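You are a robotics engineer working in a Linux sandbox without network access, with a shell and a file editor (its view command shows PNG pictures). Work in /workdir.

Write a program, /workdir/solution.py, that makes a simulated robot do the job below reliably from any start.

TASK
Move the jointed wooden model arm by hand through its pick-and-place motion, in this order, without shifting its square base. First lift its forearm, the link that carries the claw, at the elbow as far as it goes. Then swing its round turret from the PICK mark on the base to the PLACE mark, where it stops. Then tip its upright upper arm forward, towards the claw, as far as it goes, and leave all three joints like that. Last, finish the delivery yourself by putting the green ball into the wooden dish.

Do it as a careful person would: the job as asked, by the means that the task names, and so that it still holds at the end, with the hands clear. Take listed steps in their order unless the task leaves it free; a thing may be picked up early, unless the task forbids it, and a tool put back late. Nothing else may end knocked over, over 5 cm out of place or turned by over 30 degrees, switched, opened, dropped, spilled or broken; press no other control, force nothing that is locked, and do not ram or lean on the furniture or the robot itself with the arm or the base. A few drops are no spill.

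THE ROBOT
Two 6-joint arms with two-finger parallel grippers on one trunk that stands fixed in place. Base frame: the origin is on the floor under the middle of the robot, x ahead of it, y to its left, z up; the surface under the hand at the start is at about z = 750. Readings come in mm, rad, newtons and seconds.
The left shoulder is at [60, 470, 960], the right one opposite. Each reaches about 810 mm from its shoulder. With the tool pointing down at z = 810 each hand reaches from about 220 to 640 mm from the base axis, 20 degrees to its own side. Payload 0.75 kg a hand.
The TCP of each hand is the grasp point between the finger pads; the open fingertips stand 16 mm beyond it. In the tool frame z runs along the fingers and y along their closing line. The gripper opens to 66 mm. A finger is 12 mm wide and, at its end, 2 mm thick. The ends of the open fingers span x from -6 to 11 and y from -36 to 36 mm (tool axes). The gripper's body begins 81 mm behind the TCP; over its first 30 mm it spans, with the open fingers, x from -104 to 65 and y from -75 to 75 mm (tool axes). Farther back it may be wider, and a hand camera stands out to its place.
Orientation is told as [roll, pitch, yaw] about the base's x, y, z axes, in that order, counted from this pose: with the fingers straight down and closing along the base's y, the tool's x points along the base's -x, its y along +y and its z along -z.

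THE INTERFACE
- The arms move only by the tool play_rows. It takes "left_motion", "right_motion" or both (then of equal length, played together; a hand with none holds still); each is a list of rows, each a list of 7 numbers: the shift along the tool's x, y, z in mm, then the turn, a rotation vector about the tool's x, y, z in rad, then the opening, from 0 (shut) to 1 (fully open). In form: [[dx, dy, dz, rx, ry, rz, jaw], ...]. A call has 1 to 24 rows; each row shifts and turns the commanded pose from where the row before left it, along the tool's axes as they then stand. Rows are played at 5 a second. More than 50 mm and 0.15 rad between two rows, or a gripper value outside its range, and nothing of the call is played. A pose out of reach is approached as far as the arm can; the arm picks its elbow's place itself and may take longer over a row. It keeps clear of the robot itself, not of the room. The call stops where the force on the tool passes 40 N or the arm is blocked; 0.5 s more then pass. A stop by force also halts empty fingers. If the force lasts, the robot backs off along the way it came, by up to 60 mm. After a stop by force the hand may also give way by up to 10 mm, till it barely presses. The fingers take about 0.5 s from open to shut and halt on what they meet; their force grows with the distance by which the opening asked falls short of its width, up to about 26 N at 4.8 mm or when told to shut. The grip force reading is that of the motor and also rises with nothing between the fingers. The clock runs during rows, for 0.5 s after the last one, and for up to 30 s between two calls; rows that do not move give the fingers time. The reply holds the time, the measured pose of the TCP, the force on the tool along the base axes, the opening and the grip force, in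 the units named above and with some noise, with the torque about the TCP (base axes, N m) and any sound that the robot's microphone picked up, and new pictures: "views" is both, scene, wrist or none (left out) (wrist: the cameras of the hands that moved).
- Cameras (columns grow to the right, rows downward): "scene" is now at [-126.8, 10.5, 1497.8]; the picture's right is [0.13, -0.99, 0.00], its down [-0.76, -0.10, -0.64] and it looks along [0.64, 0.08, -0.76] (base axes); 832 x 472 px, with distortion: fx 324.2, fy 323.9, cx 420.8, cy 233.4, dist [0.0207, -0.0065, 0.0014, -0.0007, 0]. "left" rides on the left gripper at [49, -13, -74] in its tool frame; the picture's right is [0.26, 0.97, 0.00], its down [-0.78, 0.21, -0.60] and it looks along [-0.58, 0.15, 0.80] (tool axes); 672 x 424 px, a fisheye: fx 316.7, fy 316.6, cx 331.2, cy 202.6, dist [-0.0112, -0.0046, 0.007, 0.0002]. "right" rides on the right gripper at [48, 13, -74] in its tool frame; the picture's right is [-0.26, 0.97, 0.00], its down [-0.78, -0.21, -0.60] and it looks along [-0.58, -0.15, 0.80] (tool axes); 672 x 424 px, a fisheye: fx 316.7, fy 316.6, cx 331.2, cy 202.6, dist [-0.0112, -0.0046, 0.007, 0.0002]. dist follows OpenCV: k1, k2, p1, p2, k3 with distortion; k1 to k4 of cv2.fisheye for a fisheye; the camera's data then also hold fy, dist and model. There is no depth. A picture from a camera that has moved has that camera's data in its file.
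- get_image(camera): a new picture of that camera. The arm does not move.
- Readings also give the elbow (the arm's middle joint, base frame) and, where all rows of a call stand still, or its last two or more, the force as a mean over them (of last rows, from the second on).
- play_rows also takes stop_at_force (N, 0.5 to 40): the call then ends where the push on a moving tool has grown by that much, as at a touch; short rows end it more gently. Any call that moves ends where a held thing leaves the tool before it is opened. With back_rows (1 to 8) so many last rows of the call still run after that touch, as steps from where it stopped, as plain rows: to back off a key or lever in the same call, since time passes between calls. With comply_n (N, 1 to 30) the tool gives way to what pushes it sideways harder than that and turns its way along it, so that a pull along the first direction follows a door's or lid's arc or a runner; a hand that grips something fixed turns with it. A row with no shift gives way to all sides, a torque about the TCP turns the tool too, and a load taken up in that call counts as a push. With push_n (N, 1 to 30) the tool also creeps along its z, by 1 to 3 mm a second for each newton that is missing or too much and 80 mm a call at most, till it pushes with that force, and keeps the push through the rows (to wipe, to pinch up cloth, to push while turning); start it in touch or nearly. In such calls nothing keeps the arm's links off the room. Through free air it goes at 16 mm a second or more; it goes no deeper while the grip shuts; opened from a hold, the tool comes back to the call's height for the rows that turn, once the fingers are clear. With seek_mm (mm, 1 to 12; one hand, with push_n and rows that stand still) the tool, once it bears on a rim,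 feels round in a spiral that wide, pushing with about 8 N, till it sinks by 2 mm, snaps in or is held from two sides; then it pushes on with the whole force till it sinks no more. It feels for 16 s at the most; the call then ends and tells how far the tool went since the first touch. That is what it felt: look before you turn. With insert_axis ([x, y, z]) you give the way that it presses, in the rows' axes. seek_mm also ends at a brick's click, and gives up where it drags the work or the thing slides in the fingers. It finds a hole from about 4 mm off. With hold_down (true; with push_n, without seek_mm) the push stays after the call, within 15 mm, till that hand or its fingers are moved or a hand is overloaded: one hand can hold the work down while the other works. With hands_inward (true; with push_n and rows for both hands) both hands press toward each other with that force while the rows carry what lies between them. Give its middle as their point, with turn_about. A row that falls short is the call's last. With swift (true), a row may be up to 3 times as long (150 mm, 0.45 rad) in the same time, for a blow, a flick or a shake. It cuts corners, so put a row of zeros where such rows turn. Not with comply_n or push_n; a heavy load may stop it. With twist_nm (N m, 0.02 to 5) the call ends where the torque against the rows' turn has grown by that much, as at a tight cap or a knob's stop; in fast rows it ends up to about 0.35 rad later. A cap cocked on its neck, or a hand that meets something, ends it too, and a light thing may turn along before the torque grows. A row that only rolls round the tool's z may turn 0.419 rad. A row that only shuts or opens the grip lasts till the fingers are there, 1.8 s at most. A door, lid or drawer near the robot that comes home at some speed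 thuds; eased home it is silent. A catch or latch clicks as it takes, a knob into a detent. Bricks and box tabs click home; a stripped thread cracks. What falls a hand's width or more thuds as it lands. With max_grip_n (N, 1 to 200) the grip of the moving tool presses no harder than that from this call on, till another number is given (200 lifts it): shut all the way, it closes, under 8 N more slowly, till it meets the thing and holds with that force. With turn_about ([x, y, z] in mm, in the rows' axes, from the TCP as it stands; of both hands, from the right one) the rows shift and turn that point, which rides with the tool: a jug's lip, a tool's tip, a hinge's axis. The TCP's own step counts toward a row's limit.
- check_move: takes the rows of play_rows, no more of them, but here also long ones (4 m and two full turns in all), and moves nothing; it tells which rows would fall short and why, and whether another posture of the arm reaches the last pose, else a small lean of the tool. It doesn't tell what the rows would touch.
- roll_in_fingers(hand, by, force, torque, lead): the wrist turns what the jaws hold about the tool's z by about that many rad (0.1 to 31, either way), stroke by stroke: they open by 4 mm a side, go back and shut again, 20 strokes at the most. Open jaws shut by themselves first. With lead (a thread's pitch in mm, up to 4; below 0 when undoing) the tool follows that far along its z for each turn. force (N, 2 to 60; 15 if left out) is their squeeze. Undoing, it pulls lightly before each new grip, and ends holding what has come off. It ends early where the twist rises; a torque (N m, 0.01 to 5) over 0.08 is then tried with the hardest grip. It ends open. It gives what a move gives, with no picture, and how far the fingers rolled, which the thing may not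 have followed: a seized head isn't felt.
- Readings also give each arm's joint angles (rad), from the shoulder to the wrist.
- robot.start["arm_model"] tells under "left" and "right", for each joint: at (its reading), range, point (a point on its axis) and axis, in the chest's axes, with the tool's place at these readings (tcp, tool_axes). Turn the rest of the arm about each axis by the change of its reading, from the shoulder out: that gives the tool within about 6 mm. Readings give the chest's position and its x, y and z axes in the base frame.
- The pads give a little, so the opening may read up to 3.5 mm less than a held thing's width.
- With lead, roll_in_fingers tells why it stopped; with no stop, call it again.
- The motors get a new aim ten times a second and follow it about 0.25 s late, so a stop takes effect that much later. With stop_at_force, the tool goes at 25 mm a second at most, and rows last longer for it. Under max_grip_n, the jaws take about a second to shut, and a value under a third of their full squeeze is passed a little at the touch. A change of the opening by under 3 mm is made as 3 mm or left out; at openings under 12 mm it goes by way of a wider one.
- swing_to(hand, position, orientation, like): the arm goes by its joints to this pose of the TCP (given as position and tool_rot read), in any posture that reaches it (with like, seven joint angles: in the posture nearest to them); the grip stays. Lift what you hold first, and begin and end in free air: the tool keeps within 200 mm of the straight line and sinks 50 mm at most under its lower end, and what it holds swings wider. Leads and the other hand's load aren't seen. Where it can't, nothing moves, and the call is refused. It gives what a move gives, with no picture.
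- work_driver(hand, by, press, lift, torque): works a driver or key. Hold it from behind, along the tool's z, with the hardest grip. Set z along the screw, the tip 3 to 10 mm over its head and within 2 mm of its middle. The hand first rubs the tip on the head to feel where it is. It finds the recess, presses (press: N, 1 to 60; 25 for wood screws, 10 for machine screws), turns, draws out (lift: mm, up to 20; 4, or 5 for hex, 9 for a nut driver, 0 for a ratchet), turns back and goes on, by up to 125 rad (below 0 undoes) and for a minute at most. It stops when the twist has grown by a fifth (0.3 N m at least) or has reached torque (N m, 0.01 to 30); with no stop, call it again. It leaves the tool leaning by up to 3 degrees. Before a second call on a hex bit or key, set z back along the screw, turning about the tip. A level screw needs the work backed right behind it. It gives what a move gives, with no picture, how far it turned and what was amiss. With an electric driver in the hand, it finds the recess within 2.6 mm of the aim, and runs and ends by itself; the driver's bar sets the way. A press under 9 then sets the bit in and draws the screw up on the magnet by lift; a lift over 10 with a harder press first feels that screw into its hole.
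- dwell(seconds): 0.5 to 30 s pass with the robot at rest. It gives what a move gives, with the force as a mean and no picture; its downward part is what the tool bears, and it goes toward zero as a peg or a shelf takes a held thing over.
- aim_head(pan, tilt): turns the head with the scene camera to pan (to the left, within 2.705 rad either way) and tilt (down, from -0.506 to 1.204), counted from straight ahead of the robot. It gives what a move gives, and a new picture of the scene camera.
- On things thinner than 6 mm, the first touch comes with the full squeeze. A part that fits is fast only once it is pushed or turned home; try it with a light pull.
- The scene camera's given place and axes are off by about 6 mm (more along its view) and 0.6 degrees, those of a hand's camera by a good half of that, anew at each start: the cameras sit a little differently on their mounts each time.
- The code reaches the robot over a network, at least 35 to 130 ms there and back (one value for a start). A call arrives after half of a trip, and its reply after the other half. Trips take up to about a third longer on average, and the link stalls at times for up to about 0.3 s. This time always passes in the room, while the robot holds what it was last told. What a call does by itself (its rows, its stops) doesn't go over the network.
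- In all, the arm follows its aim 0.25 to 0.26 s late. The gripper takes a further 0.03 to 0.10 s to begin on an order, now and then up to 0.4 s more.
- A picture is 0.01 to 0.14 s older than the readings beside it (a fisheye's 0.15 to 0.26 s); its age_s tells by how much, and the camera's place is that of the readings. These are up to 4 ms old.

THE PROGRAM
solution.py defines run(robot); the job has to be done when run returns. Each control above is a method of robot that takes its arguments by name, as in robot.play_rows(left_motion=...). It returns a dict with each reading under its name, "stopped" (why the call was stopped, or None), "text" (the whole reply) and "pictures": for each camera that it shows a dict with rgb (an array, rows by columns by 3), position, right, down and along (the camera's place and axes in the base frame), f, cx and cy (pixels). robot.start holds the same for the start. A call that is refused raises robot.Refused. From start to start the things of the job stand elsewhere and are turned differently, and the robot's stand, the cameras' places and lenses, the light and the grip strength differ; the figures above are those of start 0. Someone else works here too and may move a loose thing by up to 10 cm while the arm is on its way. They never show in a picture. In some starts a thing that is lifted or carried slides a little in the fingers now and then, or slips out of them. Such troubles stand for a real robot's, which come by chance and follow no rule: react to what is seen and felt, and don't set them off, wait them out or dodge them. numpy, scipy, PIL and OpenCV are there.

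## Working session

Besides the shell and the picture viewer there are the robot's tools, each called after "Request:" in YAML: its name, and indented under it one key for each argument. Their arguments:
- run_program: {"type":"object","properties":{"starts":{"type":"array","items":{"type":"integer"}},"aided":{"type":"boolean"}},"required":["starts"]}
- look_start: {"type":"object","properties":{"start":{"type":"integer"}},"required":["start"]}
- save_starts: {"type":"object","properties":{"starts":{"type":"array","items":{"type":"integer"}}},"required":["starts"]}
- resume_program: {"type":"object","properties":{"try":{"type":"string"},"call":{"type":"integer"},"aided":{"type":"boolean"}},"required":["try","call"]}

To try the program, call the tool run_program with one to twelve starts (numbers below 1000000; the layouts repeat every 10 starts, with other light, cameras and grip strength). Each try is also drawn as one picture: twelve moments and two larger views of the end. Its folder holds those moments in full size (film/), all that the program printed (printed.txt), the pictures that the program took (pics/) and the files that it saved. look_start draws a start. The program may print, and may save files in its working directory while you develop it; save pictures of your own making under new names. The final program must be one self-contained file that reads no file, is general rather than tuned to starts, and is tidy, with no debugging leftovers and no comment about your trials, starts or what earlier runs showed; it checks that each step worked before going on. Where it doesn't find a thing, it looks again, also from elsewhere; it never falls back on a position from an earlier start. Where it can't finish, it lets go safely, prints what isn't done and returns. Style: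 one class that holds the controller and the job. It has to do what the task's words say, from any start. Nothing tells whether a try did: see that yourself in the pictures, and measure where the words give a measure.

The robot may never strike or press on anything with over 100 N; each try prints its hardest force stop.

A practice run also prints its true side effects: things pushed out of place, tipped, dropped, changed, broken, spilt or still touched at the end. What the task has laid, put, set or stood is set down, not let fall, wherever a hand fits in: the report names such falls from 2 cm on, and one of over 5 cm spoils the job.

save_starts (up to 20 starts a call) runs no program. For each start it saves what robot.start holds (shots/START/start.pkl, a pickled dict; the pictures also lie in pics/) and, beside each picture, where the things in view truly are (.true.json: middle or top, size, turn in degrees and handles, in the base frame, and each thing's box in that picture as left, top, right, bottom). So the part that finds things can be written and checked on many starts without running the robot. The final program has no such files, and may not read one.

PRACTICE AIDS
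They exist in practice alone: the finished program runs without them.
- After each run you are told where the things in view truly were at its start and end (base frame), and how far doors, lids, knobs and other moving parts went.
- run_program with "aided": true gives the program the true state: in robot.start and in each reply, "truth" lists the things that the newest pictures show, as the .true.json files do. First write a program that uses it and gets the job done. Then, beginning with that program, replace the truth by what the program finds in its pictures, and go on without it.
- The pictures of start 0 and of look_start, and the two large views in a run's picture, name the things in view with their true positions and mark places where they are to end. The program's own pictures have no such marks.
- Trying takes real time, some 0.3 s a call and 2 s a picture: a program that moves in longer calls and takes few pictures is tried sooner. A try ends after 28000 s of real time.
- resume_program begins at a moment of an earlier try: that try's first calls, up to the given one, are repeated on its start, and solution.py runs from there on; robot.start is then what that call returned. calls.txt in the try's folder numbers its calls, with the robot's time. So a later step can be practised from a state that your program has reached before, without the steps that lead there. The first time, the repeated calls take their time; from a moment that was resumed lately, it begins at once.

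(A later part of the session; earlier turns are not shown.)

Request:
run_program:
  starts: [60,61,62,63,64,65,66,67,68,69]

```text
start 60: the program ran to its end; ended at 210 s after 115 calls; force stops 0; side effects: none; picture: runs/027_start60/film.png
truly, at the start (base frame, mm): wooden forearm middle [593.0, 46.0, 946.0], turned to 21.9 degrees (shut 0.0, open 50.0); wooden turret middle [590.0, 163.0, 791.0], turned to 0.0 degrees (shut 0.0, open 90.0); wooden upper arm middle [590.0, 155.0, 884.0], turned to 25.0 degrees (shut 0.0, open 25.0); green ball middle [577.0, -131.0, 766.0], turned 47.0 degrees; wooden dish top [436.0, -261.0, 754.0], turned 152.0 degrees; blue claw tab middle [575.0, 2.0, 952.0], turned to -6.0 degrees (shut -6.0, open 16.0); lamp shade middle [576.0, -254.0, 1127.0], turned to -0.0 degrees (shut 0.0, open -35.0); upper wing nut middle [573.0, 150.0, 939.0], turned to -0.0 degrees (shut 0.0, open -180.0); wooden dish middle [436.0, -261.0, 765.0], turned 152.0 degrees; green ball seat middle [550.0, -80.0, 752.0], turned -90.0 degrees
truly, at the end (base frame, mm): wooden forearm middle [432.0, 155.0, 937.0], turned to 50.0 degrees (shut 0.0, open 50.0); wooden turret middle [593.0, 159.0, 791.0], turned to 89.8 degrees (shut 0.0, open 90.0); wooden upper arm middle [562.0, 159.0, 877.0], turned to 0.0 degrees (shut 0.0, open 25.0); green ball middle [430.0, -264.0, 770.0], turned 43.0 degrees; wooden dish top [436.0, -261.0, 754.0], turned 152.0 degrees; upper wing nut middle [535.0, 175.0, 925.0], turned to 0.0 degrees (shut 0.0, open -180.0); blue claw tab middle [388.0, 172.0, 945.0], turned to -6.0 degrees (shut -6.0, open 16.0); lower wing nut middle [590.0, 182.0, 830.0], turned to 0.0 degrees (shut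 0.0, open -180.0); wooden arm middle [590.0, 159.0, 762.0], turned -90.0 degrees; kitchen scale tare button middle [599.0, 388.0, 769.0], slid to -0.0 (shut 0.0, open 2.0); pencil middle [710.0, 320.0, 754.0], turned -10.0 degrees; kitchen scale middle [680.0, 450.0, 759.0], turned -85.0 degrees; lamp shade middle [576.0, -254.0, 1127.0], turned to -0.0 degrees (shut 0.0, open -35.0); wooden dish middle [436.0, -261.0, 765.0], turned 152.0 degrees; yellow ball middle [650.0, -80.0, 770.0], turned -90.0 degrees; green ball seat middle [550.0, -80.0, 752.0], turned -90.0 degrees
truly, parts that move: wooden forearm turns from 0 (shut) to 50 (open) degrees: 21.9 at the start, 21.4 to 50 on the way, 50 at the end; wooden turret turns from 0 (shut) to 90 (open) degrees: 0 at the start, 0 to 90 on the way, 89.8 at the end; wooden upper arm turns from 0 (shut) to 25 (open) degrees: 25 at the start, -0 to 25 on the way, 0 at the end; blue claw tab turns from -6 (shut) to 16 (open) degrees: -6 at the start, -6 to -6 on the way, -6 at the end; lamp shade turns from 0 (shut) to -35 (open) degrees: -0 at the start, -0 to -0 on the way, -0 at the end; upper wing nut turns from 0 (shut) to -180 (open) degrees: -0 at the start, -0 to -0 on the way, 0 at the end; kitchen scale tare button slides from 0 (shut) to 2 (open) mm: -0 at the start, -0 to -0 on the way, -0 at the end; lower wing nut turns from 0 (shut) to -180 (open) degrees: 0 at the start, 0 to 0 on the way, 0 at the end
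Done: the three joints stand at their stops and the ball lies in the dish.

start 61: the program ran to its end; ended at 219 s after 114 calls; force stops 0; side effects: none; picture: runs/027_start61/film.png
truly, at the start (base frame, mm): wooden forearm middle [593.0, -4.0, 946.0], turned to 21.9 degrees (shut 0.0, open 50.0); wooden turret middle [590.0, 113.0, 791.0], turned to 0.0 degrees (shut 0.0, open 90.0); wooden upper arm middle [590.0, 105.0, 884.0], turned to 25.0 degrees (shut 0.0, open 25.0); green ball middle [545.0, -239.0, 766.0], turned 172.0 degrees; wooden dish top [340.0, -179.0, 754.0], turned -176.0 degrees; upper wing nut middle [573.0, 100.0, 939.0], turned to -0.0 degrees (shut 0.0, open -180.0); wooden dish middle [340.0, -179.0, 765.0], turned -176.0 degrees; blue claw tab middle [575.0, -48.0, 952.0], turned to -6.0 degrees (shut -6.0, open 16.0); lamp shade middle [576.0, -304.0, 1127.0], turned to -0.0 degrees (shut 0.0, open -35.0); lower wing nut middle [567.0, 110.0, 830.0], turned to 0.0 degrees (shut 0.0, open -180.0); green ball seat middle [550.0, -130.0, 752.0], turned -90.0 degrees
truly, at the end (base frame, mm): wooden forearm middle [431.0, 107.0, 937.0], turned to 50.0 degrees (shut 0.0, open 50.0); wooden turret middle [593.0, 110.0, 791.0], turned to 89.9 degrees (shut 0.0, open 90.0); wooden upper arm middle [562.0, 110.0, 877.0], turned to 0.0 degrees (shut 0.0, open 25.0); green ball middle [333.0, -179.0, 770.0], turned -167.0 degrees; wooden dish top [340.0, -179.0, 754.0], turned -176.0 degrees; upper wing nut middle [535.0, 127.0, 925.0], turned to -0.0 degrees (shut 0.0, open -180.0); blue claw tab middle [388.0, 125.0, 945.0], turned to -6.0 degrees (shut -6.0, open 16.0); lower wing nut middle [590.0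, 133.0, 830.0], turned to -0.0 degrees (shut 0.0, open -180.0); wooden arm middle [590.0, 110.0, 762.0], turned -90.0 degrees; kitchen scale tare button middle [599.0, 338.0, 769.0], slid to -0.0 (shut 0.0, open 2.0); pencil middle [710.0, 270.0, 754.0], turned -10.0 degrees; lamp shade middle [576.0, -304.0, 1127.0], turned to -0.0 degrees (shut 0.0, open -35.0); kitchen scale middle [680.0, 400.0, 759.0], turned -85.0 degrees; wooden dish middle [340.0, -179.0, 765.0], turned -176.0 degrees; yellow ball middle [650.0, -130.0, 770.0], turned -90.0 degrees; green ball seat middle [550.0, -130.0, 752.0], turned -90.0 degrees
truly, parts that move: wooden forearm turns from 0 (shut) to 50 (open) degrees: 21.9 at the start, 21.4 to 50 on the way, 50 at the end; wooden turret turns from 0 (shut) to 90 (open) degrees: 0 at the start, 0 to 90 on the way, 89.9 at the end; wooden upper arm turns from 0 (shut) to 25 (open) degrees: 25 at the start, -0 to 25 on the way, 0 at the end; upper wing nut turns from 0 (shut) to -180 (open) degrees: -0 at the start, -0 to -0 on the way, -0 at the end; blue claw tab turns from -6 (shut) to 16 (open) degrees: -6 at the start, -6 to -6 on the way, -6 at the end; lamp shade turns from 0 (shut) to -35 (open) degrees: -0 at the start, -0 to -0 on the way, -0 at the end; lower wing nut turns from 0 (shut) to -180 (open) degrees: 0 at the start, 0 to 0 on the way, -0 at the end; kitchen scale tare button slides from 0 (shut) to 2 (open) mm: -0 at the start, -0 to -0 on the way, -0 at the end
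Done: the three joints stand at their stops and the ball lies in the dish.

start 62: the program ran to its end; ended at 247 s after 130 calls; force stops 0; side effects: none; picture: runs/027_start62/film.png
truly, at the start (base frame, mm): wooden forearm middle [593.0, 96.0, 946.0], turned to 21.9 degrees (shut 0.0, open 50.0); wooden turret middle [590.0, 213.0, 791.0], turned to 0.0 degrees (shut 0.0, open 90.0); wooden upper arm middle [590.0, 205.0, 884.0], turned to 25.0 degrees (shut 0.0, open 25.0); green ball middle [568.0, -74.0, 766.0], turned 162.0 degrees; wooden dish top [485.0, -181.0, 754.0], turned 50.0 degrees; upper wing nut middle [573.0, 200.0, 939.0], turned to -0.0 degrees (shut 0.0, open -180.0); lamp shade middle [576.0, -204.0, 1127.0], turned to -0.0 degrees (shut 0.0, open -35.0); blue claw tab middle [575.0, 53.0, 952.0], turned to -6.0 degrees (shut -6.0, open 16.0); lower wing nut middle [567.0, 210.0, 830.0], turned to 0.0 degrees (shut 0.0, open -180.0); wooden dish middle [485.0, -181.0, 765.0], turned 50.0 degrees; wooden arm middle [590.0, 210.0, 762.0], turned -90.0 degrees; green ball seat middle [550.0, -30.0, 752.0], turned -90.0 degrees
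truly, at the end (base frame, mm): wooden forearm middle [430.0, 210.0, 936.0], turned to 49.4 degrees (shut 0.0, open 50.0); wooden turret middle [592.0, 210.0, 791.0], turned to 90.0 degrees (shut 0.0, open 90.0); wooden upper arm middle [561.0, 211.0, 877.0], turned to 0.0 degrees (shut 0.0, open 25.0); green ball middle [477.0, -184.0, 770.0], turned 158.0 degrees; wooden dish top [485.0, -181.0, 754.0], turned 50.0 degrees; upper wing nut middle [534.0, 228.0, 925.0], turned to -0.0 degrees (shut 0.0, open -180.0); blue claw tab middle [387.0, 228.0, 944.0], turned to -6.0 degrees (shut -6.0, open 16.0); lower wing nut middle [589.0, 234.0, 830.0], turned to -0.0 degrees (shut 0.0, open -180.0); wooden arm middle [589.0, 210.0, 762.0], turned -91.0 degrees; kitchen scale tare button middle [599.0, 438.0, 769.0], slid to -0.0 (shut 0.0, open 2.0); pencil middle [710.0, 370.0, 754.0], turned -10.0 degrees; kitchen scale middle [680.0, 500.0, 759.0], turned -85.0 degrees; lamp shade middle [576.0, -204.0, 1127.0], turned to -0.0 degrees (shut 0.0, open -35.0); wooden dish middle [485.0, -181.0, 765.0], turned 50.0 degrees; yellow ball middle [650.0, -30.0, 770.0], turned -90.0 degrees; green ball seat middle [550.0, -30.0, 752.0], turned -90.0 degrees
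truly, parts that move: wooden forearm turns from 0 (shut) to 50 (open) degrees: 21.9 at the start, 21.7 to 50 on the way, 49.4 at the end; wooden turret turns from 0 (shut) to 90 (open) degrees: 0 at the start, 0 to 90 on the way, 90 at the end; wooden upper arm turns from 0 (shut) to 25 (open) degrees: 25 at the start, -0 to 25 on the way, 0 at the end; upper wing nut turns from 0 (shut) to -180 (open) degrees: -0 at the start, -0 to -0 on the way, -0 at the end; lamp shade turns from 0 (shut) to -35 (open) degrees: -0 at the start, -0 to -0 on the way, -0 at the end; blue claw tab turns from -6 (shut) to 16 (open) degrees: -6 at the start, -6 to -6 on the way, -6 at the end; lower wing nut turns from 0 (shut) to -180 (open) degrees: 0 at the start, 0 to 0 on the way, -0 at the end; kitchen scale tare button slides from 0 (shut) to 2 (open) mm: -0 at the start, -0 to -0 on the way, -0 at the end
Done: the three joints stand at their stops and the ball lies in the dish.

start 63: the program ran to its end; ended at 234 s after 129 calls; force stops 0; side effects: none; picture: runs/027_start63/film.png
truly, at the start (base frame, mm): wooden forearm middle [593.0, -4.0, 946.0], turned to 21.9 degrees (shut 0.0, open 50.0); wooden turret middle [590.0, 113.0, 791.0], turned to 0.0 degrees (shut 0.0, open 90.0); wooden upper arm middle [590.0, 105.0, 884.0], turned to 25.0 degrees (shut 0.0, open 25.0); green ball middle [562.0, -44.0, 766.0], turned 119.0 degrees; wooden dish top [381.0, -174.0, 754.0], turned 91.0 degrees; blue claw tab middle [575.0, -48.0, 952.0], turned to -6.0 degrees (shut -6.0, open 16.0); upper wing nut middle [573.0, 100.0, 939.0], turned to -0.0 degrees (shut 0.0, open -180.0); wooden dish middle [381.0, -174.0, 765.0], turned 91.0 degrees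; lamp shade middle [576.0, -304.0, 1127.0], turned to -0.0 degrees (shut 0.0, open -35.0); lower wing nut middle [567.0, 110.0, 830.0], turned to 0.0 degrees (shut 0.0, open -180.0); green ball seat middle [550.0, -130.0, 752.0], turned -90.0 degrees
truly, at the end (base frame, mm): wooden forearm middle [431.0, 106.0, 937.0], turned to 50.0 degrees (shut 0.0, open 50.0); wooden turret middle [592.0, 111.0, 791.0], turned to 89.1 degrees (shut 0.0, open 90.0); wooden upper arm middle [562.0, 110.0, 877.0], turned to 0.1 degrees (shut 0.0, open 25.0); green ball middle [378.0, -172.0, 770.0], turned 123.0 degrees; wooden dish top [381.0, -174.0, 754.0], turned 91.0 degrees; upper wing nut middle [534.0, 127.0, 925.0], turned to 0.0 degrees (shut 0.0, open -180.0); blue claw tab middle [388.0, 124.0, 945.0], turned to -6.0 degrees (shut -6.0, open 16.0); lower wing nut middle [589.0, 134.0, 830.0], turned to 0.0 degrees (shut 0.0, open -180.0); wooden arm middle [589.0, 111.0, 762.0], turned -90.0 degrees; kitchen scale tare button middle [599.0, 338.0, 769.0], slid to -0.0 (shut 0.0, open 2.0); pencil middle [710.0, 270.0, 754.0], turned -10.0 degrees; lamp shade middle [576.0, -304.0, 1127.0], turned to -0.0 degrees (shut 0.0, open -35.0); kitchen scale middle [680.0, 400.0, 759.0], turned -85.0 degrees; wooden dish middle [381.0, -174.0, 765.0], turned 91.0 degrees; yellow ball middle [650.0, -130.0, 770.0], turned -90.0 degrees; green ball seat middle [550.0, -130.0, 752.0], turned -90.0 degrees
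truly, parts that move: wooden forearm turns from 0 (shut) to 50 (open) degrees: 21.9 at the start, 21.7 to 50 on the way, 50 at the end; wooden turret turns from 0 (shut) to 90 (open) degrees: 0 at the start, 0 to 90 on the way, 89.1 at the end; wooden upper arm turns from 0 (shut) to 25 (open) degrees: 25 at the start, -0 to 25 on the way, 0.1 at the end; blue claw tab turns from -6 (shut) to 16 (open) degrees: -6 at the start, -6 to -6 on the way, -6 at the end; upper wing nut turns from 0 (shut) to -180 (open) degrees: -0 at the start, -0 to -0 on the way, 0 at the end; lamp shade turns from 0 (shut) to -35 (open) degrees: -0 at the start, -0 to -0 on the way, -0 at the end; lower wing nut turns from 0 (shut) to -180 (open) degrees: 0 at the start, 0 to 0 on the way, 0 at the end; kitchen scale tare button slides from 0 (shut) to 2 (open) mm: -0 at the start, -0 to -0 on the way, -0 at the end
Done: the three joints stand at their stops and the ball lies in the dish.

start 64: the program ran to its end; ended at 204 s after 113 calls; force stops 0; side effects: none; picture: runs/027_start64/film.png
truly, at the start (base frame, mm): wooden forearm middle [543.0, 46.0, 946.0], turned to 21.9 degrees (shut 0.0, open 50.0); wooden turret middle [540.0, 163.0, 791.0], turned to 0.0 degrees (shut 0.0, open 90.0); wooden upper arm middle [540.0, 155.0, 884.0], turned to 25.0 degrees (shut 0.0, open 25.0); green ball middle [536.0, -43.0, 766.0], turned 37.0 degrees; wooden dish top [415.0, -101.0, 754.0], turned 56.0 degrees; upper wing nut middle [523.0, 150.0, 939.0], turned to -0.0 degrees (shut 0.0, open -180.0); blue claw tab middle [525.0, 3.0, 952.0], turned to -6.0 degrees (shut -6.0, open 16.0); lamp shade middle [526.0, -254.0, 1127.0], turned to -0.0 degrees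 (shut 0.0, open -35.0); lower wing nut middle [517.0, 160.0, 830.0], turned to 0.0 degrees (shut 0.0, open -180.0); wooden dish middle [415.0, -101.0, 765.0], turned 56.0 degrees; wooden arm middle [540.0, 160.0, 762.0], turned -90.0 degrees; green ball seat middle [500.0, -80.0, 752.0], turned -90.0 degrees; kitchen scale tare button middle [549.0, 388.0, 769.0], slid to -0.0 (shut 0.0, open 2.0); lamp arm middle [693.0, -159.0, 1189.0], turned to -0.0 degrees (shut 0.0, open 30.0); yellow ball middle [600.0, -80.0, 770.0], turned -90.0 degrees
truly, at the end (base frame, mm): wooden forearm middle [382.0, 157.0, 937.0], turned to 50.0 degrees (shut 0.0, open 50.0); wooden turret middle [543.0, 160.0, 791.0], turned to 89.8 degrees (shut 0.0, open 90.0); wooden upper arm middle [512.0, 160.0, 877.0], turned to 0.1 degrees (shut 0.0, open 25.0); green ball middle [408.0, -100.0, 770.0], turned 42.0 degrees; wooden dish top [415.0, -101.0, 754.0], turned 56.0 degrees; upper wing nut middle [485.0, 177.0, 925.0], turned to 0.0 degrees (shut 0.0, open -180.0); blue claw tab middle [338.0, 174.0, 946.0], turned to -6.0 degrees (shut -6.0, open 16.0); lower wing nut middle [540.0, 183.0, 830.0], turned to -0.0 degrees (shut 0.0, open -180.0); wooden arm middle [540.0, 160.0, 762.0], turned -90.0 degrees; kitchen scale tare button middle [549.0, 388.0, 769.0], slid to -0.0 (shut 0.0, open 2.0); lamp shade middle [526.0, -254.0, 1127.0], turned to -0.0 degrees (shut 0.0, open -35.0); pencil middle [660.0, 320.0, 754.0], turned -10.0 degrees; kitchen scale middle [630.0, 450.0, 759.0], turned -85.0 degrees; wooden dish middle [415.0, -101.0, 765.0], turned 56.0 degrees; yellow ball middle [600.0, -80.0, 770.0], turned -90.0 degrees; green ball seat middle [500.0, -80.0, 752.0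], turned -90.0 degrees
truly, parts that move: wooden forearm turns from 0 (shut) to 50 (open) degrees: 21.9 at the start, 21.6 to 50 on the way, 50 at the end; wooden turret turns from 0 (shut) to 90 (open) degrees: 0 at the start, 0 to 90 on the way, 89.8 at the end; wooden upper arm turns from 0 (shut) to 25 (open) degrees: 25 at the start, 0.1 to 25 on the way, 0.1 at the end; upper wing nut turns from 0 (shut) to -180 (open) degrees: -0 at the start, -0 to -0 on the way, 0 at the end; blue claw tab turns from -6 (shut) to 16 (open) degrees: -6 at the start, -6 to -6 on the way, -6 at the end; lamp shade turns from 0 (shut) to -35 (open) degrees: -0 at the start, -0 to -0 on the way, -0 at the end; lower wing nut turns from 0 (shut) to -180 (open) degrees: 0 at the start, 0 to 0 on the way, -0 at the end; kitchen scale tare button slides from 0 (shut) to 2 (open) mm: -0 at the start, -0 to -0 on the way, -0 at the end
Done: the three joints stand at their stops and the ball lies in the dish.

start 65: the program ran to its end; ended at 232 s after 130 calls; force stops 0; side effects: none; picture: runs/027_start65/film.png
truly, at the start (base frame, mm): wooden forearm middle [543.0, 46.0, 946.0], turned to 21.9 degrees (shut 0.0, open 50.0); wooden turret middle [540.0, 163.0, 791.0], turned to 0.0 degrees (shut 0.0, open 90.0); wooden upper arm middle [540.0, 155.0, 884.0], turned to 25.0 degrees (shut 0.0, open 25.0); green ball middle [516.0, -140.0, 766.0], turned -137.0 degrees; wooden dish top [371.0, -205.0, 754.0], turned -47.0 degrees; blue claw tab middle [525.0, 2.0, 952.0], turned to -6.0 degrees (shut -6.0, open 16.0); lamp shade middle [526.0, -254.0, 1127.0], turned to -0.0 degrees (shut 0.0, open -35.0); upper wing nut middle [523.0, 150.0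, 939.0], turned to -0.0 degrees (shut 0.0, open -180.0); wooden dish middle [371.0, -205.0, 765.0], turned -47.0 degrees; lower wing nut middle [517.0, 160.0, 830.0], turned to 0.0 degrees (shut 0.0, open -180.0); green ball seat middle [500.0, -80.0, 752.0], turned -90.0 degrees; lamp arm middle [693.0, -159.0, 1189.0], turned to -0.0 degrees (shut 0.0, open 30.0)
truly, at the end (base frame, mm): wooden forearm middle [380.0, 158.0, 937.0], turned to 50.0 degrees (shut 0.0, open 50.0); wooden turret middle [542.0, 159.0, 791.0], turned to 90.0 degrees (shut 0.0, open 90.0); wooden upper arm middle [511.0, 160.0, 877.0], turned to 0.0 degrees (shut 0.0, open 25.0); green ball middle [364.0, -207.0, 770.0], turned -129.0 degrees; wooden dish top [371.0, -205.0, 754.0], turned -47.0 degrees; upper wing nut middle [484.0, 177.0, 925.0], turned to -0.0 degrees (shut 0.0, open -180.0); blue claw tab middle [337.0, 177.0, 945.0], turned to -6.0 degrees (shut -6.0, open 16.0); lower wing nut middle [539.0, 183.0, 830.0], turned to -0.0 degrees (shut 0.0, open -180.0); wooden arm middle [539.0, 159.0, 762.0], turned -91.0 degrees; kitchen scale tare button middle [549.0, 388.0, 769.0], slid to -0.0 (shut 0.0, open 2.0); lamp shade middle [526.0, -254.0, 1127.0], turned to -0.0 degrees (shut 0.0, open -35.0); pencil middle [660.0, 320.0, 754.0], turned -10.0 degrees; kitchen scale middle [630.0, 450.0, 759.0], turned -85.0 degrees; wooden dish middle [371.0, -205.0, 765.0], turned -47.0 degrees; yellow ball middle [600.0, -80.0, 770.0], turned -90.0 degrees; green ball seat middle [500.0, -80.0, 752.0], turned -90.0 degrees
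truly, parts that move: wooden forearm turns from 0 (shut) to 50 (open) degrees: 21.9 at the start, 21.3 to 50 on the way, 50 at the end; wooden turret turns from 0 (shut) to 90 (open) degrees: 0 at the start, 0 to 90 on the way, 90 at the end; wooden upper arm turns from 0 (shut) to 25 (open) degrees: 25 at the start, -0 to 25 on the way, 0 at the end; blue claw tab turns from -6 (shut) to 16 (open) degrees: -6 at the start, -6 to -6 on the way, -6 at the end; lamp shade turns from 0 (shut) to -35 (open) degrees: -0 at the start, -0 to -0 on the way, -0 at the end; upper wing nut turns from 0 (shut) to -180 (open) degrees: -0 at the start, -0 to -0 on the way, -0 at the end; lower wing nut turns from 0 (shut) to -180 (open) degrees: 0 at the start, 0 to 0 on the way, -0 at the end; lamp arm turns from 0 (shut) to 30 (open) degrees: -0 at the start, -0 to -0 on the way, -0 at the end
Done: the three joints stand at their stops and the ball lies in the dish.

start 66: the program ran to its end; ended at 211 s after 112 calls; force stops 0; side effects: none; picture: runs/027_start66/film.png
truly, at the start (base frame, mm): wooden forearm middle [493.0, 96.0, 946.0], turned to 21.9 degrees (shut 0.0, open 50.0); wooden turret middle [490.0, 213.0, 791.0], turned to 0.0 degrees (shut 0.0, open 90.0); wooden upper arm middle [490.0, 205.0, 884.0], turned to 25.0 degrees (shut 0.0, open 25.0); green ball middle [453.0, 35.0, 766.0], turned 103.0 degrees; wooden dish top [332.0, -77.0, 754.0], turned -70.0 degrees; upper wing nut middle [473.0, 200.0, 939.0], turned to -0.0 degrees (shut 0.0, open -180.0); blue claw tab middle [475.0, 52.0, 952.0], turned to -6.0 degrees (shut -6.0, open 16.0); lamp shade middle [476.0, -204.0, 1127.0], turned to -0.0 degrees (shut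 0.0, open -35.0); lower wing nut middle [467.0, 210.0, 830.0], turned to 0.0 degrees (shut 0.0, open -180.0); wooden dish middle [332.0, -77.0, 765.0], turned -70.0 degrees; wooden arm middle [490.0, 210.0, 762.0], turned -90.0 degrees; green ball seat middle [450.0, -30.0, 752.0], turned -90.0 degrees; lamp arm middle [643.0, -109.0, 1189.0], turned to -0.0 degrees (shut 0.0, open 30.0); kitchen scale tare button middle [499.0, 438.0, 769.0], slid to -0.0 (shut 0.0, open 2.0); yellow ball middle [550.0, -30.0, 770.0], turned -90.0 degrees; yellow ball seat middle [550.0, -30.0, 752.0], turned -70.0 degrees
truly, at the end (base frame, mm): wooden forearm middle [331.0, 208.0, 936.0], turned to 49.2 degrees (shut 0.0, open 50.0); wooden turret middle [492.0, 210.0, 791.0], turned to 90.0 degrees (shut 0.0, open 90.0); wooden upper arm middle [462.0, 210.0, 877.0], turned to 0.0 degrees (shut 0.0, open 25.0); green ball middle [329.0, -77.0, 770.0], turned 107.0 degrees; wooden dish top [332.0, -77.0, 754.0], turned -70.0 degrees; upper wing nut middle [434.0, 227.0, 925.0], turned to 0.0 degrees (shut 0.0, open -180.0); blue claw tab middle [287.0, 226.0, 943.0], turned to -6.0 degrees (shut -6.0, open 16.0); lower wing nut middle [489.0, 233.0, 830.0], turned to 0.0 degrees (shut 0.0, open -180.0); lamp shade middle [476.0, -204.0, 1127.0], turned to -0.0 degrees (shut 0.0, open -35.0); wooden arm middle [489.0, 210.0, 762.0], turned -90.0 degrees; kitchen scale tare button middle [499.0, 438.0, 769.0], slid to -0.0 (shut 0.0, open 2.0); pencil middle [610.0, 370.0, 754.0], turned -10.0 degrees; kitchen scale middle [580.0, 500.0, 759.0], turned -85.0 degrees; wooden dish middle [332.0, -77.0, 765.0], turned -70.0 degrees; yellow ball middle [550.0, -30.0, 770.0], turned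 -90.0 degrees; green ball seat middle [450.0, -30.0, 752.0], turned -90.0 degrees
truly, parts that move: wooden forearm turns from 0 (shut) to 50 (open) degrees: 21.9 at the start, 21 to 50 on the way, 49.2 at the end; wooden turret turns from 0 (shut) to 90 (open) degrees: 0 at the start, 0 to 90 on the way, 90 at the end; wooden upper arm turns from 0 (shut) to 25 (open) degrees: 25 at the start, -0 to 25 on the way, 0 at the end; upper wing nut turns from 0 (shut) to -180 (open) degrees: -0 at the start, -0 to -0 on the way, 0 at the end; blue claw tab turns from -6 (shut) to 16 (open) degrees: -6 at the start, -6 to -6 on the way, -6 at the end; lamp shade turns from 0 (shut) to -35 (open) degrees: -0 at the start, -0 to -0 on the way, -0 at the end; lower wing nut turns from 0 (shut) to -180 (open) degrees: 0 at the start, 0 to 0 on the way, 0 at the end; lamp arm turns from 0 (shut) to 30 (open) degrees: -0 at the start, -0 to -0 on the way, -0 at the end
Done: the three joints stand at their stops and the ball lies in the dish.

start 67: the program ran to its end; ended at 233 s after 129 calls; force stops 0; side effects: none; picture: runs/027_start67/film.png
truly, at the start (base frame, mm): wooden forearm middle [543.0, -4.0, 946.0], turned to 21.9 degrees (shut 0.0, open 50.0); wooden turret middle [540.0, 113.0, 791.0], turned to 0.0 degrees (shut 0.0, open 90.0); wooden upper arm middle [540.0, 105.0, 884.0], turned to 25.0 degrees (shut 0.0, open 25.0); green ball middle [486.0, -44.0, 766.0], turned -72.0 degrees; wooden dish top [309.0, -212.0, 754.0], turned -51.0 degrees; upper wing nut middle [523.0, 100.0, 939.0], turned to -0.0 degrees (shut 0.0, open -180.0); blue claw tab middle [525.0, -47.0, 952.0], turned to -6.0 degrees (shut -6.0,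 open 16.0); lamp shade middle [526.0, -304.0, 1127.0], turned to -0.0 degrees (shut 0.0, open -35.0); lower wing nut middle [517.0, 110.0, 830.0], turned to 0.0 degrees (shut 0.0, open -180.0); wooden dish middle [309.0, -212.0, 765.0], turned -51.0 degrees; wooden arm middle [540.0, 110.0, 762.0], turned -90.0 degrees; green ball seat middle [500.0, -130.0, 752.0], turned -90.0 degrees; kitchen scale tare button middle [549.0, 338.0, 769.0], slid to -0.0 (shut 0.0, open 2.0); lamp arm middle [693.0, -209.0, 1189.0], turned to -0.0 degrees (shut 0.0, open 30.0)
truly, at the end (base frame, mm): wooden forearm middle [380.0, 108.0, 937.0], turned to 50.0 degrees (shut 0.0, open 50.0); wooden turret middle [542.0, 109.0, 791.0], turned to 90.0 degrees (shut 0.0, open 90.0); wooden upper arm middle [511.0, 110.0, 877.0], turned to 0.0 degrees (shut 0.0, open 25.0); green ball middle [305.0, -219.0, 770.0], turned -71.0 degrees; wooden dish top [309.0, -212.0, 754.0], turned -51.0 degrees; upper wing nut middle [484.0, 127.0, 925.0], turned to -0.0 degrees (shut 0.0, open -180.0); blue claw tab middle [337.0, 127.0, 945.0], turned to -6.0 degrees (shut -6.0, open 16.0); lower wing nut middle [539.0, 133.0, 830.0], turned to -0.0 degrees (shut 0.0, open -180.0); wooden arm middle [539.0, 109.0, 762.0], turned -91.0 degrees; kitchen scale tare button middle [549.0, 338.0, 769.0], slid to -0.0 (shut 0.0, open 2.0); lamp shade middle [526.0, -304.0, 1127.0], turned to -0.0 degrees (shut 0.0, open -35.0); pencil middle [660.0, 270.0, 754.0], turned -10.0 degrees; kitchen scale middle [630.0, 400.0, 759.0], turned -85.0 degrees; wooden dish middle [309.0, -212.0, 765.0], turned -51.0 degrees; yellow ball middle [600.0, -130.0, 770.0], turned -90.0 degrees; green ball seat middle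 [500.0, -130.0, 752.0], turned -90.0 degrees
truly, parts that move: wooden forearm turns from 0 (shut) to 50 (open) degrees: 21.9 at the start, 20.8 to 50 on the way, 50 at the end; wooden turret turns from 0 (shut) to 90 (open) degrees: 0 at the start, 0 to 90 on the way, 90 at the end; wooden upper arm turns from 0 (shut) to 25 (open) degrees: 25 at the start, -0 to 25 on the way, 0 at the end; upper wing nut turns from 0 (shut) to -180 (open) degrees: -0 at the start, -0 to -0 on the way, -0 at the end; blue claw tab turns from -6 (shut) to 16 (open) degrees: -6 at the start, -6 to -6 on the way, -6 at the end; lamp shade turns from 0 (shut) to -35 (open) degrees: -0 at the start, -0 to -0 on the way, -0 at the end; lower wing nut turns from 0 (shut) to -180 (open) degrees: 0 at the start, 0 to 0 on the way, -0 at the end; kitchen scale tare button slides from 0 (shut) to 2 (open) mm: -0 at the start, -0 to -0 on the way, -0 at the end
Done: the three joints stand at their stops and the ball lies in the dish.

start 68: the simulator could not run this start; take another

start 69: the program ran to its end; ended at 214 s after 118 calls; force stops 0; side effects: none; picture: runs/027_start69/film.png
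truly, at the start (base frame, mm): wooden forearm middle [543.0, 46.0, 946.0], turned to 21.9 degrees (shut 0.0, open 50.0); wooden turret middle [540.0, 163.0, 791.0], turned to 0.0 degrees (shut 0.0, open 90.0); wooden upper arm middle [540.0, 155.0, 884.0], turned to 25.0 degrees (shut 0.0, open 25.0); green ball middle [550.0, -31.0, 766.0], turned 171.0 degrees; wooden dish top [356.0, -122.0, 754.0], turned -18.0 degrees; upper wing nut middle [523.0, 150.0, 939.0], turned to -0.0 degrees (shut 0.0, open -180.0); lower wing nut middle [517.0, 160.0, 830.0], turned to 0.0 degrees (shut 0.0, open -180.0); blue claw tab middle [525.0, 2.0, 952.0], turned to -6.0 degrees (shut -6.0, open 16.0); cardboard chute middle [555.0, -706.0, 792.0], turned -90.0 degrees; kitchen scale tare button middle [549.0, 388.0, 769.0], slid to -0.0 (shut 0.0, open 2.0); wooden arm middle [540.0, 160.0, 762.0], turned -90.0 degrees; duct tape roll middle [682.0, -694.0, 777.0], turned -90.0 degrees; pencil middle [660.0, 320.0, 754.0], turned -10.0 degrees; computer mouse middle [610.0, -875.0, 766.0], turned -98.0 degrees; lamp shade middle [526.0, -254.0, 1127.0], turned to -0.0 degrees (shut 0.0, open -35.0); kitchen scale middle [630.0, 450.0, 759.0], turned -85.0 degrees
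truly, at the end (base frame, mm): wooden forearm middle [381.0, 158.0, 937.0], turned to 50.0 degrees (shut 0.0, open 50.0); wooden turret middle [542.0, 160.0, 791.0], turned to 89.9 degrees (shut 0.0, open 90.0); wooden upper arm middle [512.0, 160.0, 877.0], turned to 0.1 degrees (shut 0.0, open 25.0); green ball middle [351.0, -126.0, 770.0], turned 178.0 degrees; wooden dish top [356.0, -122.0, 754.0], turned -18.0 degrees; upper wing nut middle [484.0, 177.0, 925.0], turned to 0.0 degrees (shut 0.0, open -180.0); blue claw tab middle [337.0, 176.0, 945.0], turned to -6.0 degrees (shut -6.0, open 16.0); lower wing nut middle [539.0, 184.0, 830.0], turned to 0.0 degrees (shut 0.0, open -180.0); wooden arm middle [539.0, 160.0, 762.0], turned -91.0 degrees; kitchen scale tare button middle [549.0, 388.0, 769.0], slid to -0.0 (shut 0.0, open 2.0); lamp shade middle [526.0, -254.0, 1127.0], turned to -0.0 degrees (shut 0.0, open -35.0); pencil middle [660.0, 320.0, 754.0], turned -10.0 degrees; kitchen scale middle [630.0, 450.0, 759.0], turned -85.0 degrees; wooden dish middle [356.0, -122.0, 765.0], turned -18.0 degrees; yellow ball middle [600.0, -80.0, 770.0], turned -90.0 degrees; green ball seat middle [500.0, -80.0, 752.0], turned -90.0 degrees
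truly, parts that move: wooden forearm turns from 0 (shut) to 50 (open) degrees: 21.9 at the start, 21.9 to 50 on the way, 50 at the end; wooden turret turns from 0 (shut) to 90 (open) degrees: 0 at the start, 0 to 90 on the way, 89.9 at the end; wooden upper arm turns from 0 (shut) to 25 (open) degrees: 25 at the start, -0 to 25 on the way, 0.1 at the end; upper wing nut turns from 0 (shut) to -180 (open) degrees: -0 at the start, -0 to -0 on the way, 0 at the end; lower wing nut turns from 0 (shut) to -180 (open) degrees: 0 at the start, 0 to 0 on the way, 0 at the end; blue claw tab turns from -6 (shut) to 16 (open) degrees: -6 at the start, -6 to -6 on the way, -6 at the end; kitchen scale tare button slides from 0 (shut) to 2 (open) mm: -0 at the start, -0 to -0 on the way, -0 at the end; lamp shade turns from 0 (shut) to -35 (open) degrees: -0 at the start, -0 to -0 on the way, -0 at the end
Done: the three joints stand at their stops and the ball lies in the dish.
```

```bash
cd /workdir && ls runs | grep 027; ls -la runs/027_start68 runs/025_start59 2>&1 | head; for s in 60 62 63 65 67; do echo "== $s"; wc -l runs/027_start$s/calls.txt; done; sed -n 1,135p runs/027_start62/calls.txt | cut -c1-110 | awk 'NR>38 && NR<105'
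```

```text
027_start60
027_start61
027_start62
027_start63
027_start64
027_start65
027_start66
027_start67
027_start69
ls: cannot access 'runs/027_start68': No such file or directory
ls: cannot access 'runs/025_start59': No such file or directory
== 60
115 runs/027_start60/calls.txt
== 62
130 runs/027_start62/calls.txt
== 63
129 runs/027_start63/calls.txt
== 65
130 runs/027_start65/calls.txt
== 67
129 runs/027_start67/calls.txt
39 66.3 s play_rows
40 67.5 s play_rows
41 72.4 s play_rows
42 73.3 s play_rows
43 75.1 s play_rows
44 77.4 s play_rows
45 83.0 s play_rows
46 85.0 s play_rows
47 86.3 s dwell
48 86.5 s get_image
49 89.6 s play_rows
50 90.9 s dwell
51 91.1 s get_image
52 97.4 s play_rows
53 102.5 s play_rows
54 104.1 s play_rows
55 105.8 s play_rows
56 107.0 s play_rows
57 109.0 s play_rows
58 114.5 s play_rows
59 119.8 s play_rows
60 120.6 s play_rows
61 121.9 s play_rows
62 124.2 s play_rows
63 128.0 s play_rows
64 129.3 s dwell
65 129.5 s get_image
66 133.3 s play_rows
67 134.7 s dwell
68 134.8 s get_image
69 142.0 s play_rows
70 143.7 s play_rows
71 145.3 s play_rows
72 146.6 s play_rows
73 149.1 s play_rows
74 150.6 s play_rows
75 151.5 s play_rows
76 153.8 s play_rows
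77 156.0 s play_rows
78 159.9 s play_rows
79 161.2 s dwell
80 161.4 s get_image
81 164.0 s play_rows
82 165.3 s dwell
83 165.5 s get_image
84 171.4 s play_rows
85 173.1 s play_rows
86 174.8 s play_rows
87 176.0 s play_rows
88 177.2 s play_rows
89 182.7 s play_rows
90 184.0 s play_rows
91 185.6 s play_rows
92 186.5 s play_rows
93 187.9 s play_rows
94 190.2 s play_rows
95 195.3 s play_rows
96 196.6 s dwell
97 196.8 s get_image
98 199.8 s play_rows
99 201.1 s dwell
100 201.2 s get_image
101 202.3 s get_image
102 205.4 s play_rows
103 209.8 s play_rows
104 211.1 s dwell
```

View /workdir/runs/027_start69/film.png

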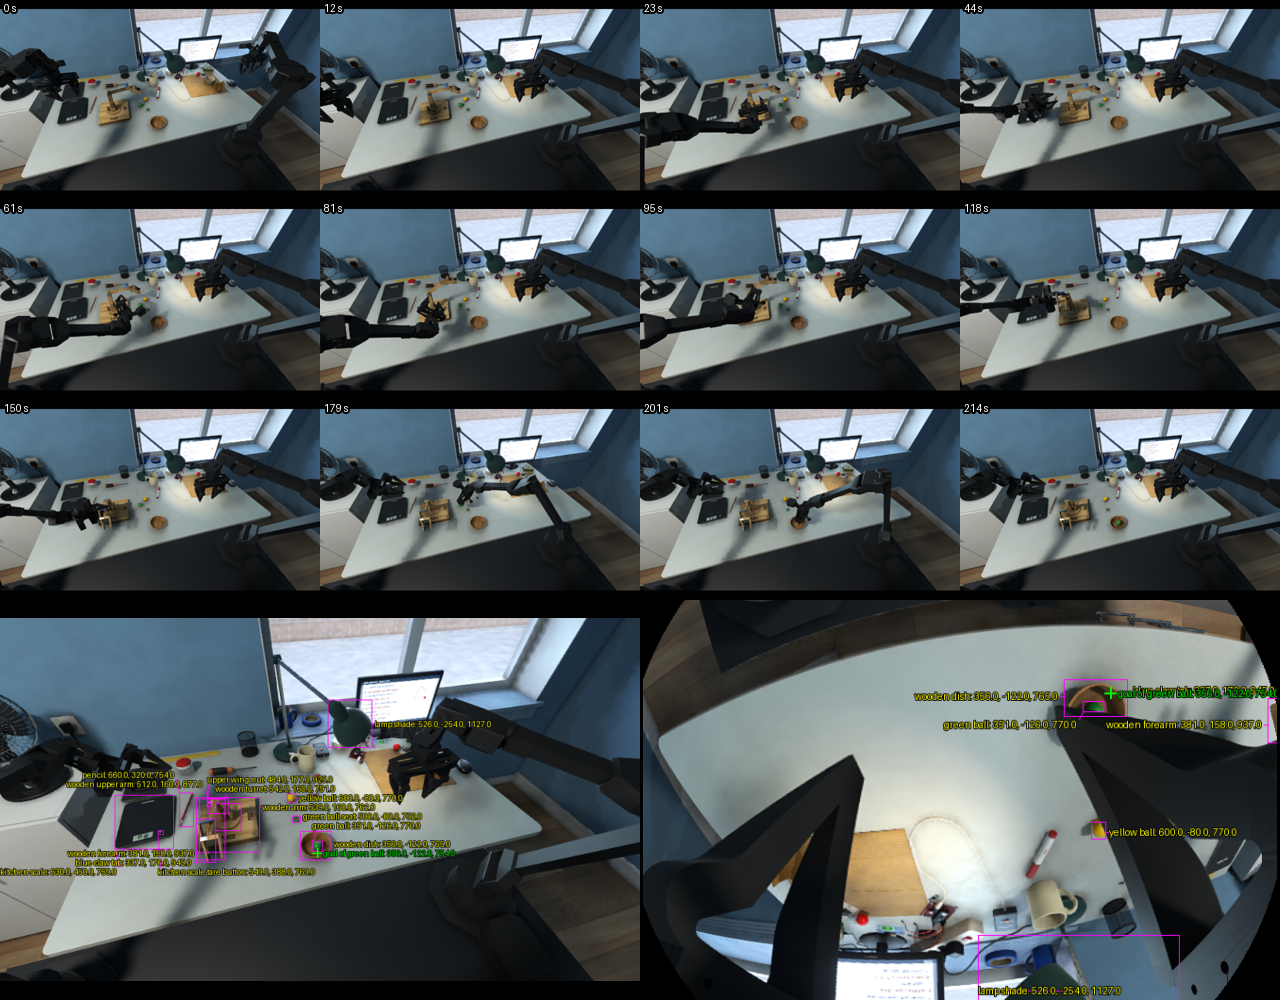

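```bash
cd /workdir && for s in 62 63 65 67; do echo "$s: $(grep get_image runs/027_start$s/calls.txt | awk '{printf "%s ", $1}')"; done; printf 'def run(robot):\n    pass\n' > solution.py
```

```text
62: 5 10 11 15 18 21 24 29 32 35 48 51 65 68 80 83 97 100 101 105 109 112 117 120 130 
63: 5 10 11 15 18 21 24 29 32 35 48 51 66 69 81 84 98 101 102 106 110 113 119 129 
65: 5 10 11 15 18 21 24 29 32 35 48 51 65 68 80 83 97 100 101 105 109 112 117 120 130 
67: 5 10 11 15 18 21 24 29 32 35 48 51 66 69 81 84 98 101 102 106 110 113 119 129 
```

Request:
resume_program:
  try: "027_start62"
  call: 68

```text
start 62: the program ran to its end; ended at 135 s after 0 calls; force stops 0; side effects: none; picture: runs/028_start62/film.png
truly, at the start (base frame, mm): wooden forearm middle [593.0, 96.0, 946.0], turned to 21.9 degrees (shut 0.0, open 50.0); wooden turret middle [590.0, 213.0, 791.0], turned to 0.0 degrees (shut 0.0, open 90.0); wooden upper arm middle [590.0, 205.0, 884.0], turned to 25.0 degrees (shut 0.0, open 25.0); green ball middle [568.0, -74.0, 766.0], turned 162.0 degrees; wooden dish top [485.0, -181.0, 754.0], turned 50.0 degrees; upper wing nut middle [573.0, 200.0, 939.0], turned to -0.0 degrees (shut 0.0, open -180.0); lamp shade middle [576.0, -204.0, 1127.0], turned to -0.0 degrees (shut 0.0, open -35.0); blue claw tab middle [575.0, 53.0, 952.0], turned to -6.0 degrees (shut -6.0, open 16.0); lower wing nut middle [567.0, 210.0, 830.0], turned to 0.0 degrees (shut 0.0, open -180.0); wooden dish middle [485.0, -181.0, 765.0], turned 50.0 degrees; wooden arm middle [590.0, 210.0, 762.0], turned -90.0 degrees; green ball seat middle [550.0, -30.0, 752.0], turned -90.0 degrees
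truly, at the end (base frame, mm): wooden forearm middle [491.0, 205.0, 994.0], turned to 50.0 degrees (shut 0.0, open 50.0); wooden turret middle [592.0, 211.0, 791.0], turned to 88.1 degrees (shut 0.0, open 90.0); wooden upper arm middle [585.0, 210.0, 884.0], turned to 25.0 degrees (shut 0.0, open 25.0); green ball middle [568.0, -74.0, 766.0], turned 162.0 degrees; wooden dish top [485.0, -181.0, 754.0], turned 50.0 degrees; upper wing nut middle [579.0, 227.0, 939.0], turned to -0.0 degrees (shut 0.0, open -180.0); blue claw tab middle [455.0, 222.0, 1020.0], turned to -6.0 degrees (shut -6.0, open 16.0); lower wing nut middle [589.0, 234.0, 830.0], turned to -0.0 degrees (shut 0.0, open -180.0); wooden arm middle [589.0, 211.0, 762.0], turned -90.0 degrees; kitchen scale tare button middle [599.0, 438.0, 769.0], slid to -0.0 (shut 0.0, open 2.0); pencil middle [710.0, 370.0, 754.0], turned -10.0 degrees; kitchen scale middle [680.0, 500.0, 759.0], turned -85.0 degrees; lamp shade middle [576.0, -204.0, 1127.0], turned to -0.0 degrees (shut 0.0, open -35.0); yellow ball middle [650.0, -30.0, 770.0], turned -90.0 degrees; green ball seat middle [550.0, -30.0, 752.0], turned -90.0 degrees; wooden dish middle [485.0, -181.0, 765.0], turned 50.0 degrees
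truly, parts that move: wooden forearm turns from 0 (shut) to 50 (open) degrees: 21.9 at the start, 21.7 to 50 on the way, 50 at the end; wooden turret turns from 0 (shut) to 90 (open) degrees: 0 at the start, 0 to 88.1 on the way, 88.1 at the end; wooden upper arm turns from 0 (shut) to 25 (open) degrees: 25 at the start, 24.9 to 25 on the way, 25 at the end; upper wing nut turns from 0 (shut) to -180 (open) degrees: -0 at the start, -0 to -0 on the way, -0 at the end; lamp shade turns from 0 (shut) to -35 (open) degrees: -0 at the start, -0 to -0 on the way, -0 at the end; blue claw tab turns from -6 (shut) to 16 (open) degrees: -6 at the start, -6 to -6 on the way, -6 at the end; lower wing nut turns from 0 (shut) to -180 (open) degrees: 0 at the start, 0 to 0 on the way, -0 at the end; kitchen scale tare button slides from 0 (shut) to 2 (open) mm: -0 at the start, -0 to -0 on the way, -0 at the end
```

Request:
resume_program:
  try: "027_start63"
  call: 69

```text
start 63: the program ran to its end; ended at 131 s after 0 calls; force stops 0; side effects: none; picture: runs/029_start63/film.png
truly, at the start (base frame, mm): wooden forearm middle [593.0, -4.0, 946.0], turned to 21.9 degrees (shut 0.0, open 50.0); wooden turret middle [590.0, 113.0, 791.0], turned to 0.0 degrees (shut 0.0, open 90.0); wooden upper arm middle [590.0, 105.0, 884.0], turned to 25.0 degrees (shut 0.0, open 25.0); green ball middle [562.0, -44.0, 766.0], turned 119.0 degrees; wooden dish top [381.0, -174.0, 754.0], turned 91.0 degrees; blue claw tab middle [575.0, -48.0, 952.0], turned to -6.0 degrees (shut -6.0, open 16.0); upper wing nut middle [573.0, 100.0, 939.0], turned to -0.0 degrees (shut 0.0, open -180.0); wooden dish middle [381.0, -174.0, 765.0], turned 91.0 degrees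; lamp shade middle [576.0, -304.0, 1127.0], turned to -0.0 degrees (shut 0.0, open -35.0); lower wing nut middle [567.0, 110.0, 830.0], turned to 0.0 degrees (shut 0.0, open -180.0); green ball seat middle [550.0, -130.0, 752.0], turned -90.0 degrees
truly, at the end (base frame, mm): wooden forearm middle [491.0, 108.0, 994.0], turned to 50.0 degrees (shut 0.0, open 50.0); wooden turret middle [592.0, 111.0, 791.0], turned to 89.9 degrees (shut 0.0, open 90.0); wooden upper arm middle [585.0, 111.0, 884.0], turned to 25.0 degrees (shut 0.0, open 25.0); green ball middle [562.0, -44.0, 766.0], turned 119.0 degrees; wooden dish top [381.0, -174.0, 754.0], turned 91.0 degrees; upper wing nut middle [580.0, 128.0, 939.0], turned to 0.0 degrees (shut 0.0, open -180.0); blue claw tab middle [455.0, 126.0, 1020.0], turned to -6.0 degrees (shut -6.0, open 16.0); lower wing nut middle [590.0, 134.0, 830.0], turned to 0.0 degrees (shut 0.0, open -180.0); wooden arm middle [589.0, 111.0, 762.0], turned -90.0 degrees; kitchen scale tare button middle [599.0, 338.0, 769.0], slid to -0.0 (shut 0.0, open 2.0); pencil middle [710.0, 270.0, 754.0], turned -10.0 degrees; kitchen scale middle [680.0, 400.0, 759.0], turned -85.0 degrees; lamp shade middle [576.0, -304.0, 1127.0], turned to -0.0 degrees (shut 0.0, open -35.0); wooden dish middle [381.0, -174.0, 765.0], turned 91.0 degrees; yellow ball middle [650.0, -130.0, 770.0], turned -90.0 degrees; green ball seat middle [550.0, -130.0, 752.0], turned -90.0 degrees
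truly, parts that move: wooden forearm turns from 0 (shut) to 50 (open) degrees: 21.9 at the start, 21.7 to 50 on the way, 50 at the end; wooden turret turns from 0 (shut) to 90 (open) degrees: 0 at the start, 0 to 90 on the way, 89.9 at the end; wooden upper arm turns from 0 (shut) to 25 (open) degrees: 25 at the start, 24.9 to 25 on the way, 25 at the end; blue claw tab turns from -6 (shut) to 16 (open) degrees: -6 at the start, -6 to -6 on the way, -6 at the end; upper wing nut turns from 0 (shut) to -180 (open) degrees: -0 at the start, -0 to -0 on the way, 0 at the end; lamp shade turns from 0 (shut) to -35 (open) degrees: -0 at the start, -0 to -0 on the way, -0 at the end; lower wing nut turns from 0 (shut) to -180 (open) degrees: 0 at the start, 0 to 0 on the way, 0 at the end; kitchen scale tare button slides from 0 (shut) to 2 (open) mm: -0 at the start, -0 to -0 on the way, -0 at the end
```

Request:
resume_program:
  try: "027_start65"
  call: 68

```text
start 65: the program ran to its end; ended at 131 s after 0 calls; force stops 0; side effects: none; picture: runs/030_start65/film.png
truly, at the start (base frame, mm): wooden forearm middle [543.0, 46.0, 946.0], turned to 21.9 degrees (shut 0.0, open 50.0); wooden turret middle [540.0, 163.0, 791.0], turned to 0.0 degrees (shut 0.0, open 90.0); wooden upper arm middle [540.0, 155.0, 884.0], turned to 25.0 degrees (shut 0.0, open 25.0); green ball middle [516.0, -140.0, 766.0], turned -137.0 degrees; wooden dish top [371.0, -205.0, 754.0], turned -47.0 degrees; blue claw tab middle [525.0, 2.0, 952.0], turned to -6.0 degrees (shut -6.0, open 16.0); lamp shade middle [526.0, -254.0, 1127.0], turned to -0.0 degrees (shut 0.0, open -35.0); upper wing nut middle [523.0, 150.0, 939.0], turned to -0.0 degrees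 (shut 0.0, open -180.0); wooden dish middle [371.0, -205.0, 765.0], turned -47.0 degrees; lower wing nut middle [517.0, 160.0, 830.0], turned to 0.0 degrees (shut 0.0, open -180.0); green ball seat middle [500.0, -80.0, 752.0], turned -90.0 degrees; lamp arm middle [693.0, -159.0, 1189.0], turned to -0.0 degrees (shut 0.0, open 30.0)
truly, at the end (base frame, mm): wooden forearm middle [440.0, 157.0, 992.0], turned to 49.0 degrees (shut 0.0, open 50.0); wooden turret middle [543.0, 160.0, 791.0], turned to 90.0 degrees (shut 0.0, open 90.0); wooden upper arm middle [535.0, 160.0, 884.0], turned to 24.6 degrees (shut 0.0, open 25.0); green ball middle [516.0, -140.0, 766.0], turned -137.0 degrees; wooden dish top [371.0, -205.0, 754.0], turned -47.0 degrees; upper wing nut middle [530.0, 177.0, 939.0], turned to -0.0 degrees (shut 0.0, open -180.0); blue claw tab middle [403.0, 174.0, 1016.0], turned to -6.0 degrees (shut -6.0, open 16.0); lower wing nut middle [540.0, 183.0, 830.0], turned to -0.0 degrees (shut 0.0, open -180.0); wooden arm middle [540.0, 160.0, 762.0], turned -90.0 degrees; kitchen scale tare button middle [549.0, 388.0, 769.0], slid to -0.0 (shut 0.0, open 2.0); lamp shade middle [526.0, -254.0, 1127.0], turned to -0.0 degrees (shut 0.0, open -35.0); pencil middle [660.0, 320.0, 754.0], turned -10.0 degrees; kitchen scale middle [630.0, 450.0, 759.0], turned -85.0 degrees; wooden dish middle [371.0, -205.0, 765.0], turned -47.0 degrees; yellow ball middle [600.0, -80.0, 770.0], turned -90.0 degrees; green ball seat middle [500.0, -80.0, 752.0], turned -90.0 degrees
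truly, parts that move: wooden forearm turns from 0 (shut) to 50 (open) degrees: 21.9 at the start, 21.3 to 50 on the way, 49 at the end; wooden turret turns from 0 (shut) to 90 (open) degrees: 0 at the start, 0 to 90 on the way, 90 at the end; wooden upper arm turns from 0 (shut) to 25 (open) degrees: 25 at the start, 24.4 to 25 on the way, 24.6 at the end; blue claw tab turns from -6 (shut) to 16 (open) degrees: -6 at the start, -6 to -6 on the way, -6 at the end; lamp shade turns from 0 (shut) to -35 (open) degrees: -0 at the start, -0 to -0 on the way, -0 at the end; upper wing nut turns from 0 (shut) to -180 (open) degrees: -0 at the start, -0 to -0 on the way, -0 at the end; lower wing nut turns from 0 (shut) to -180 (open) degrees: 0 at the start, 0 to 0 on the way, -0 at the end; lamp arm turns from 0 (shut) to 30 (open) degrees: -0 at the start, -0 to -0 on the way, -0 at the end
```

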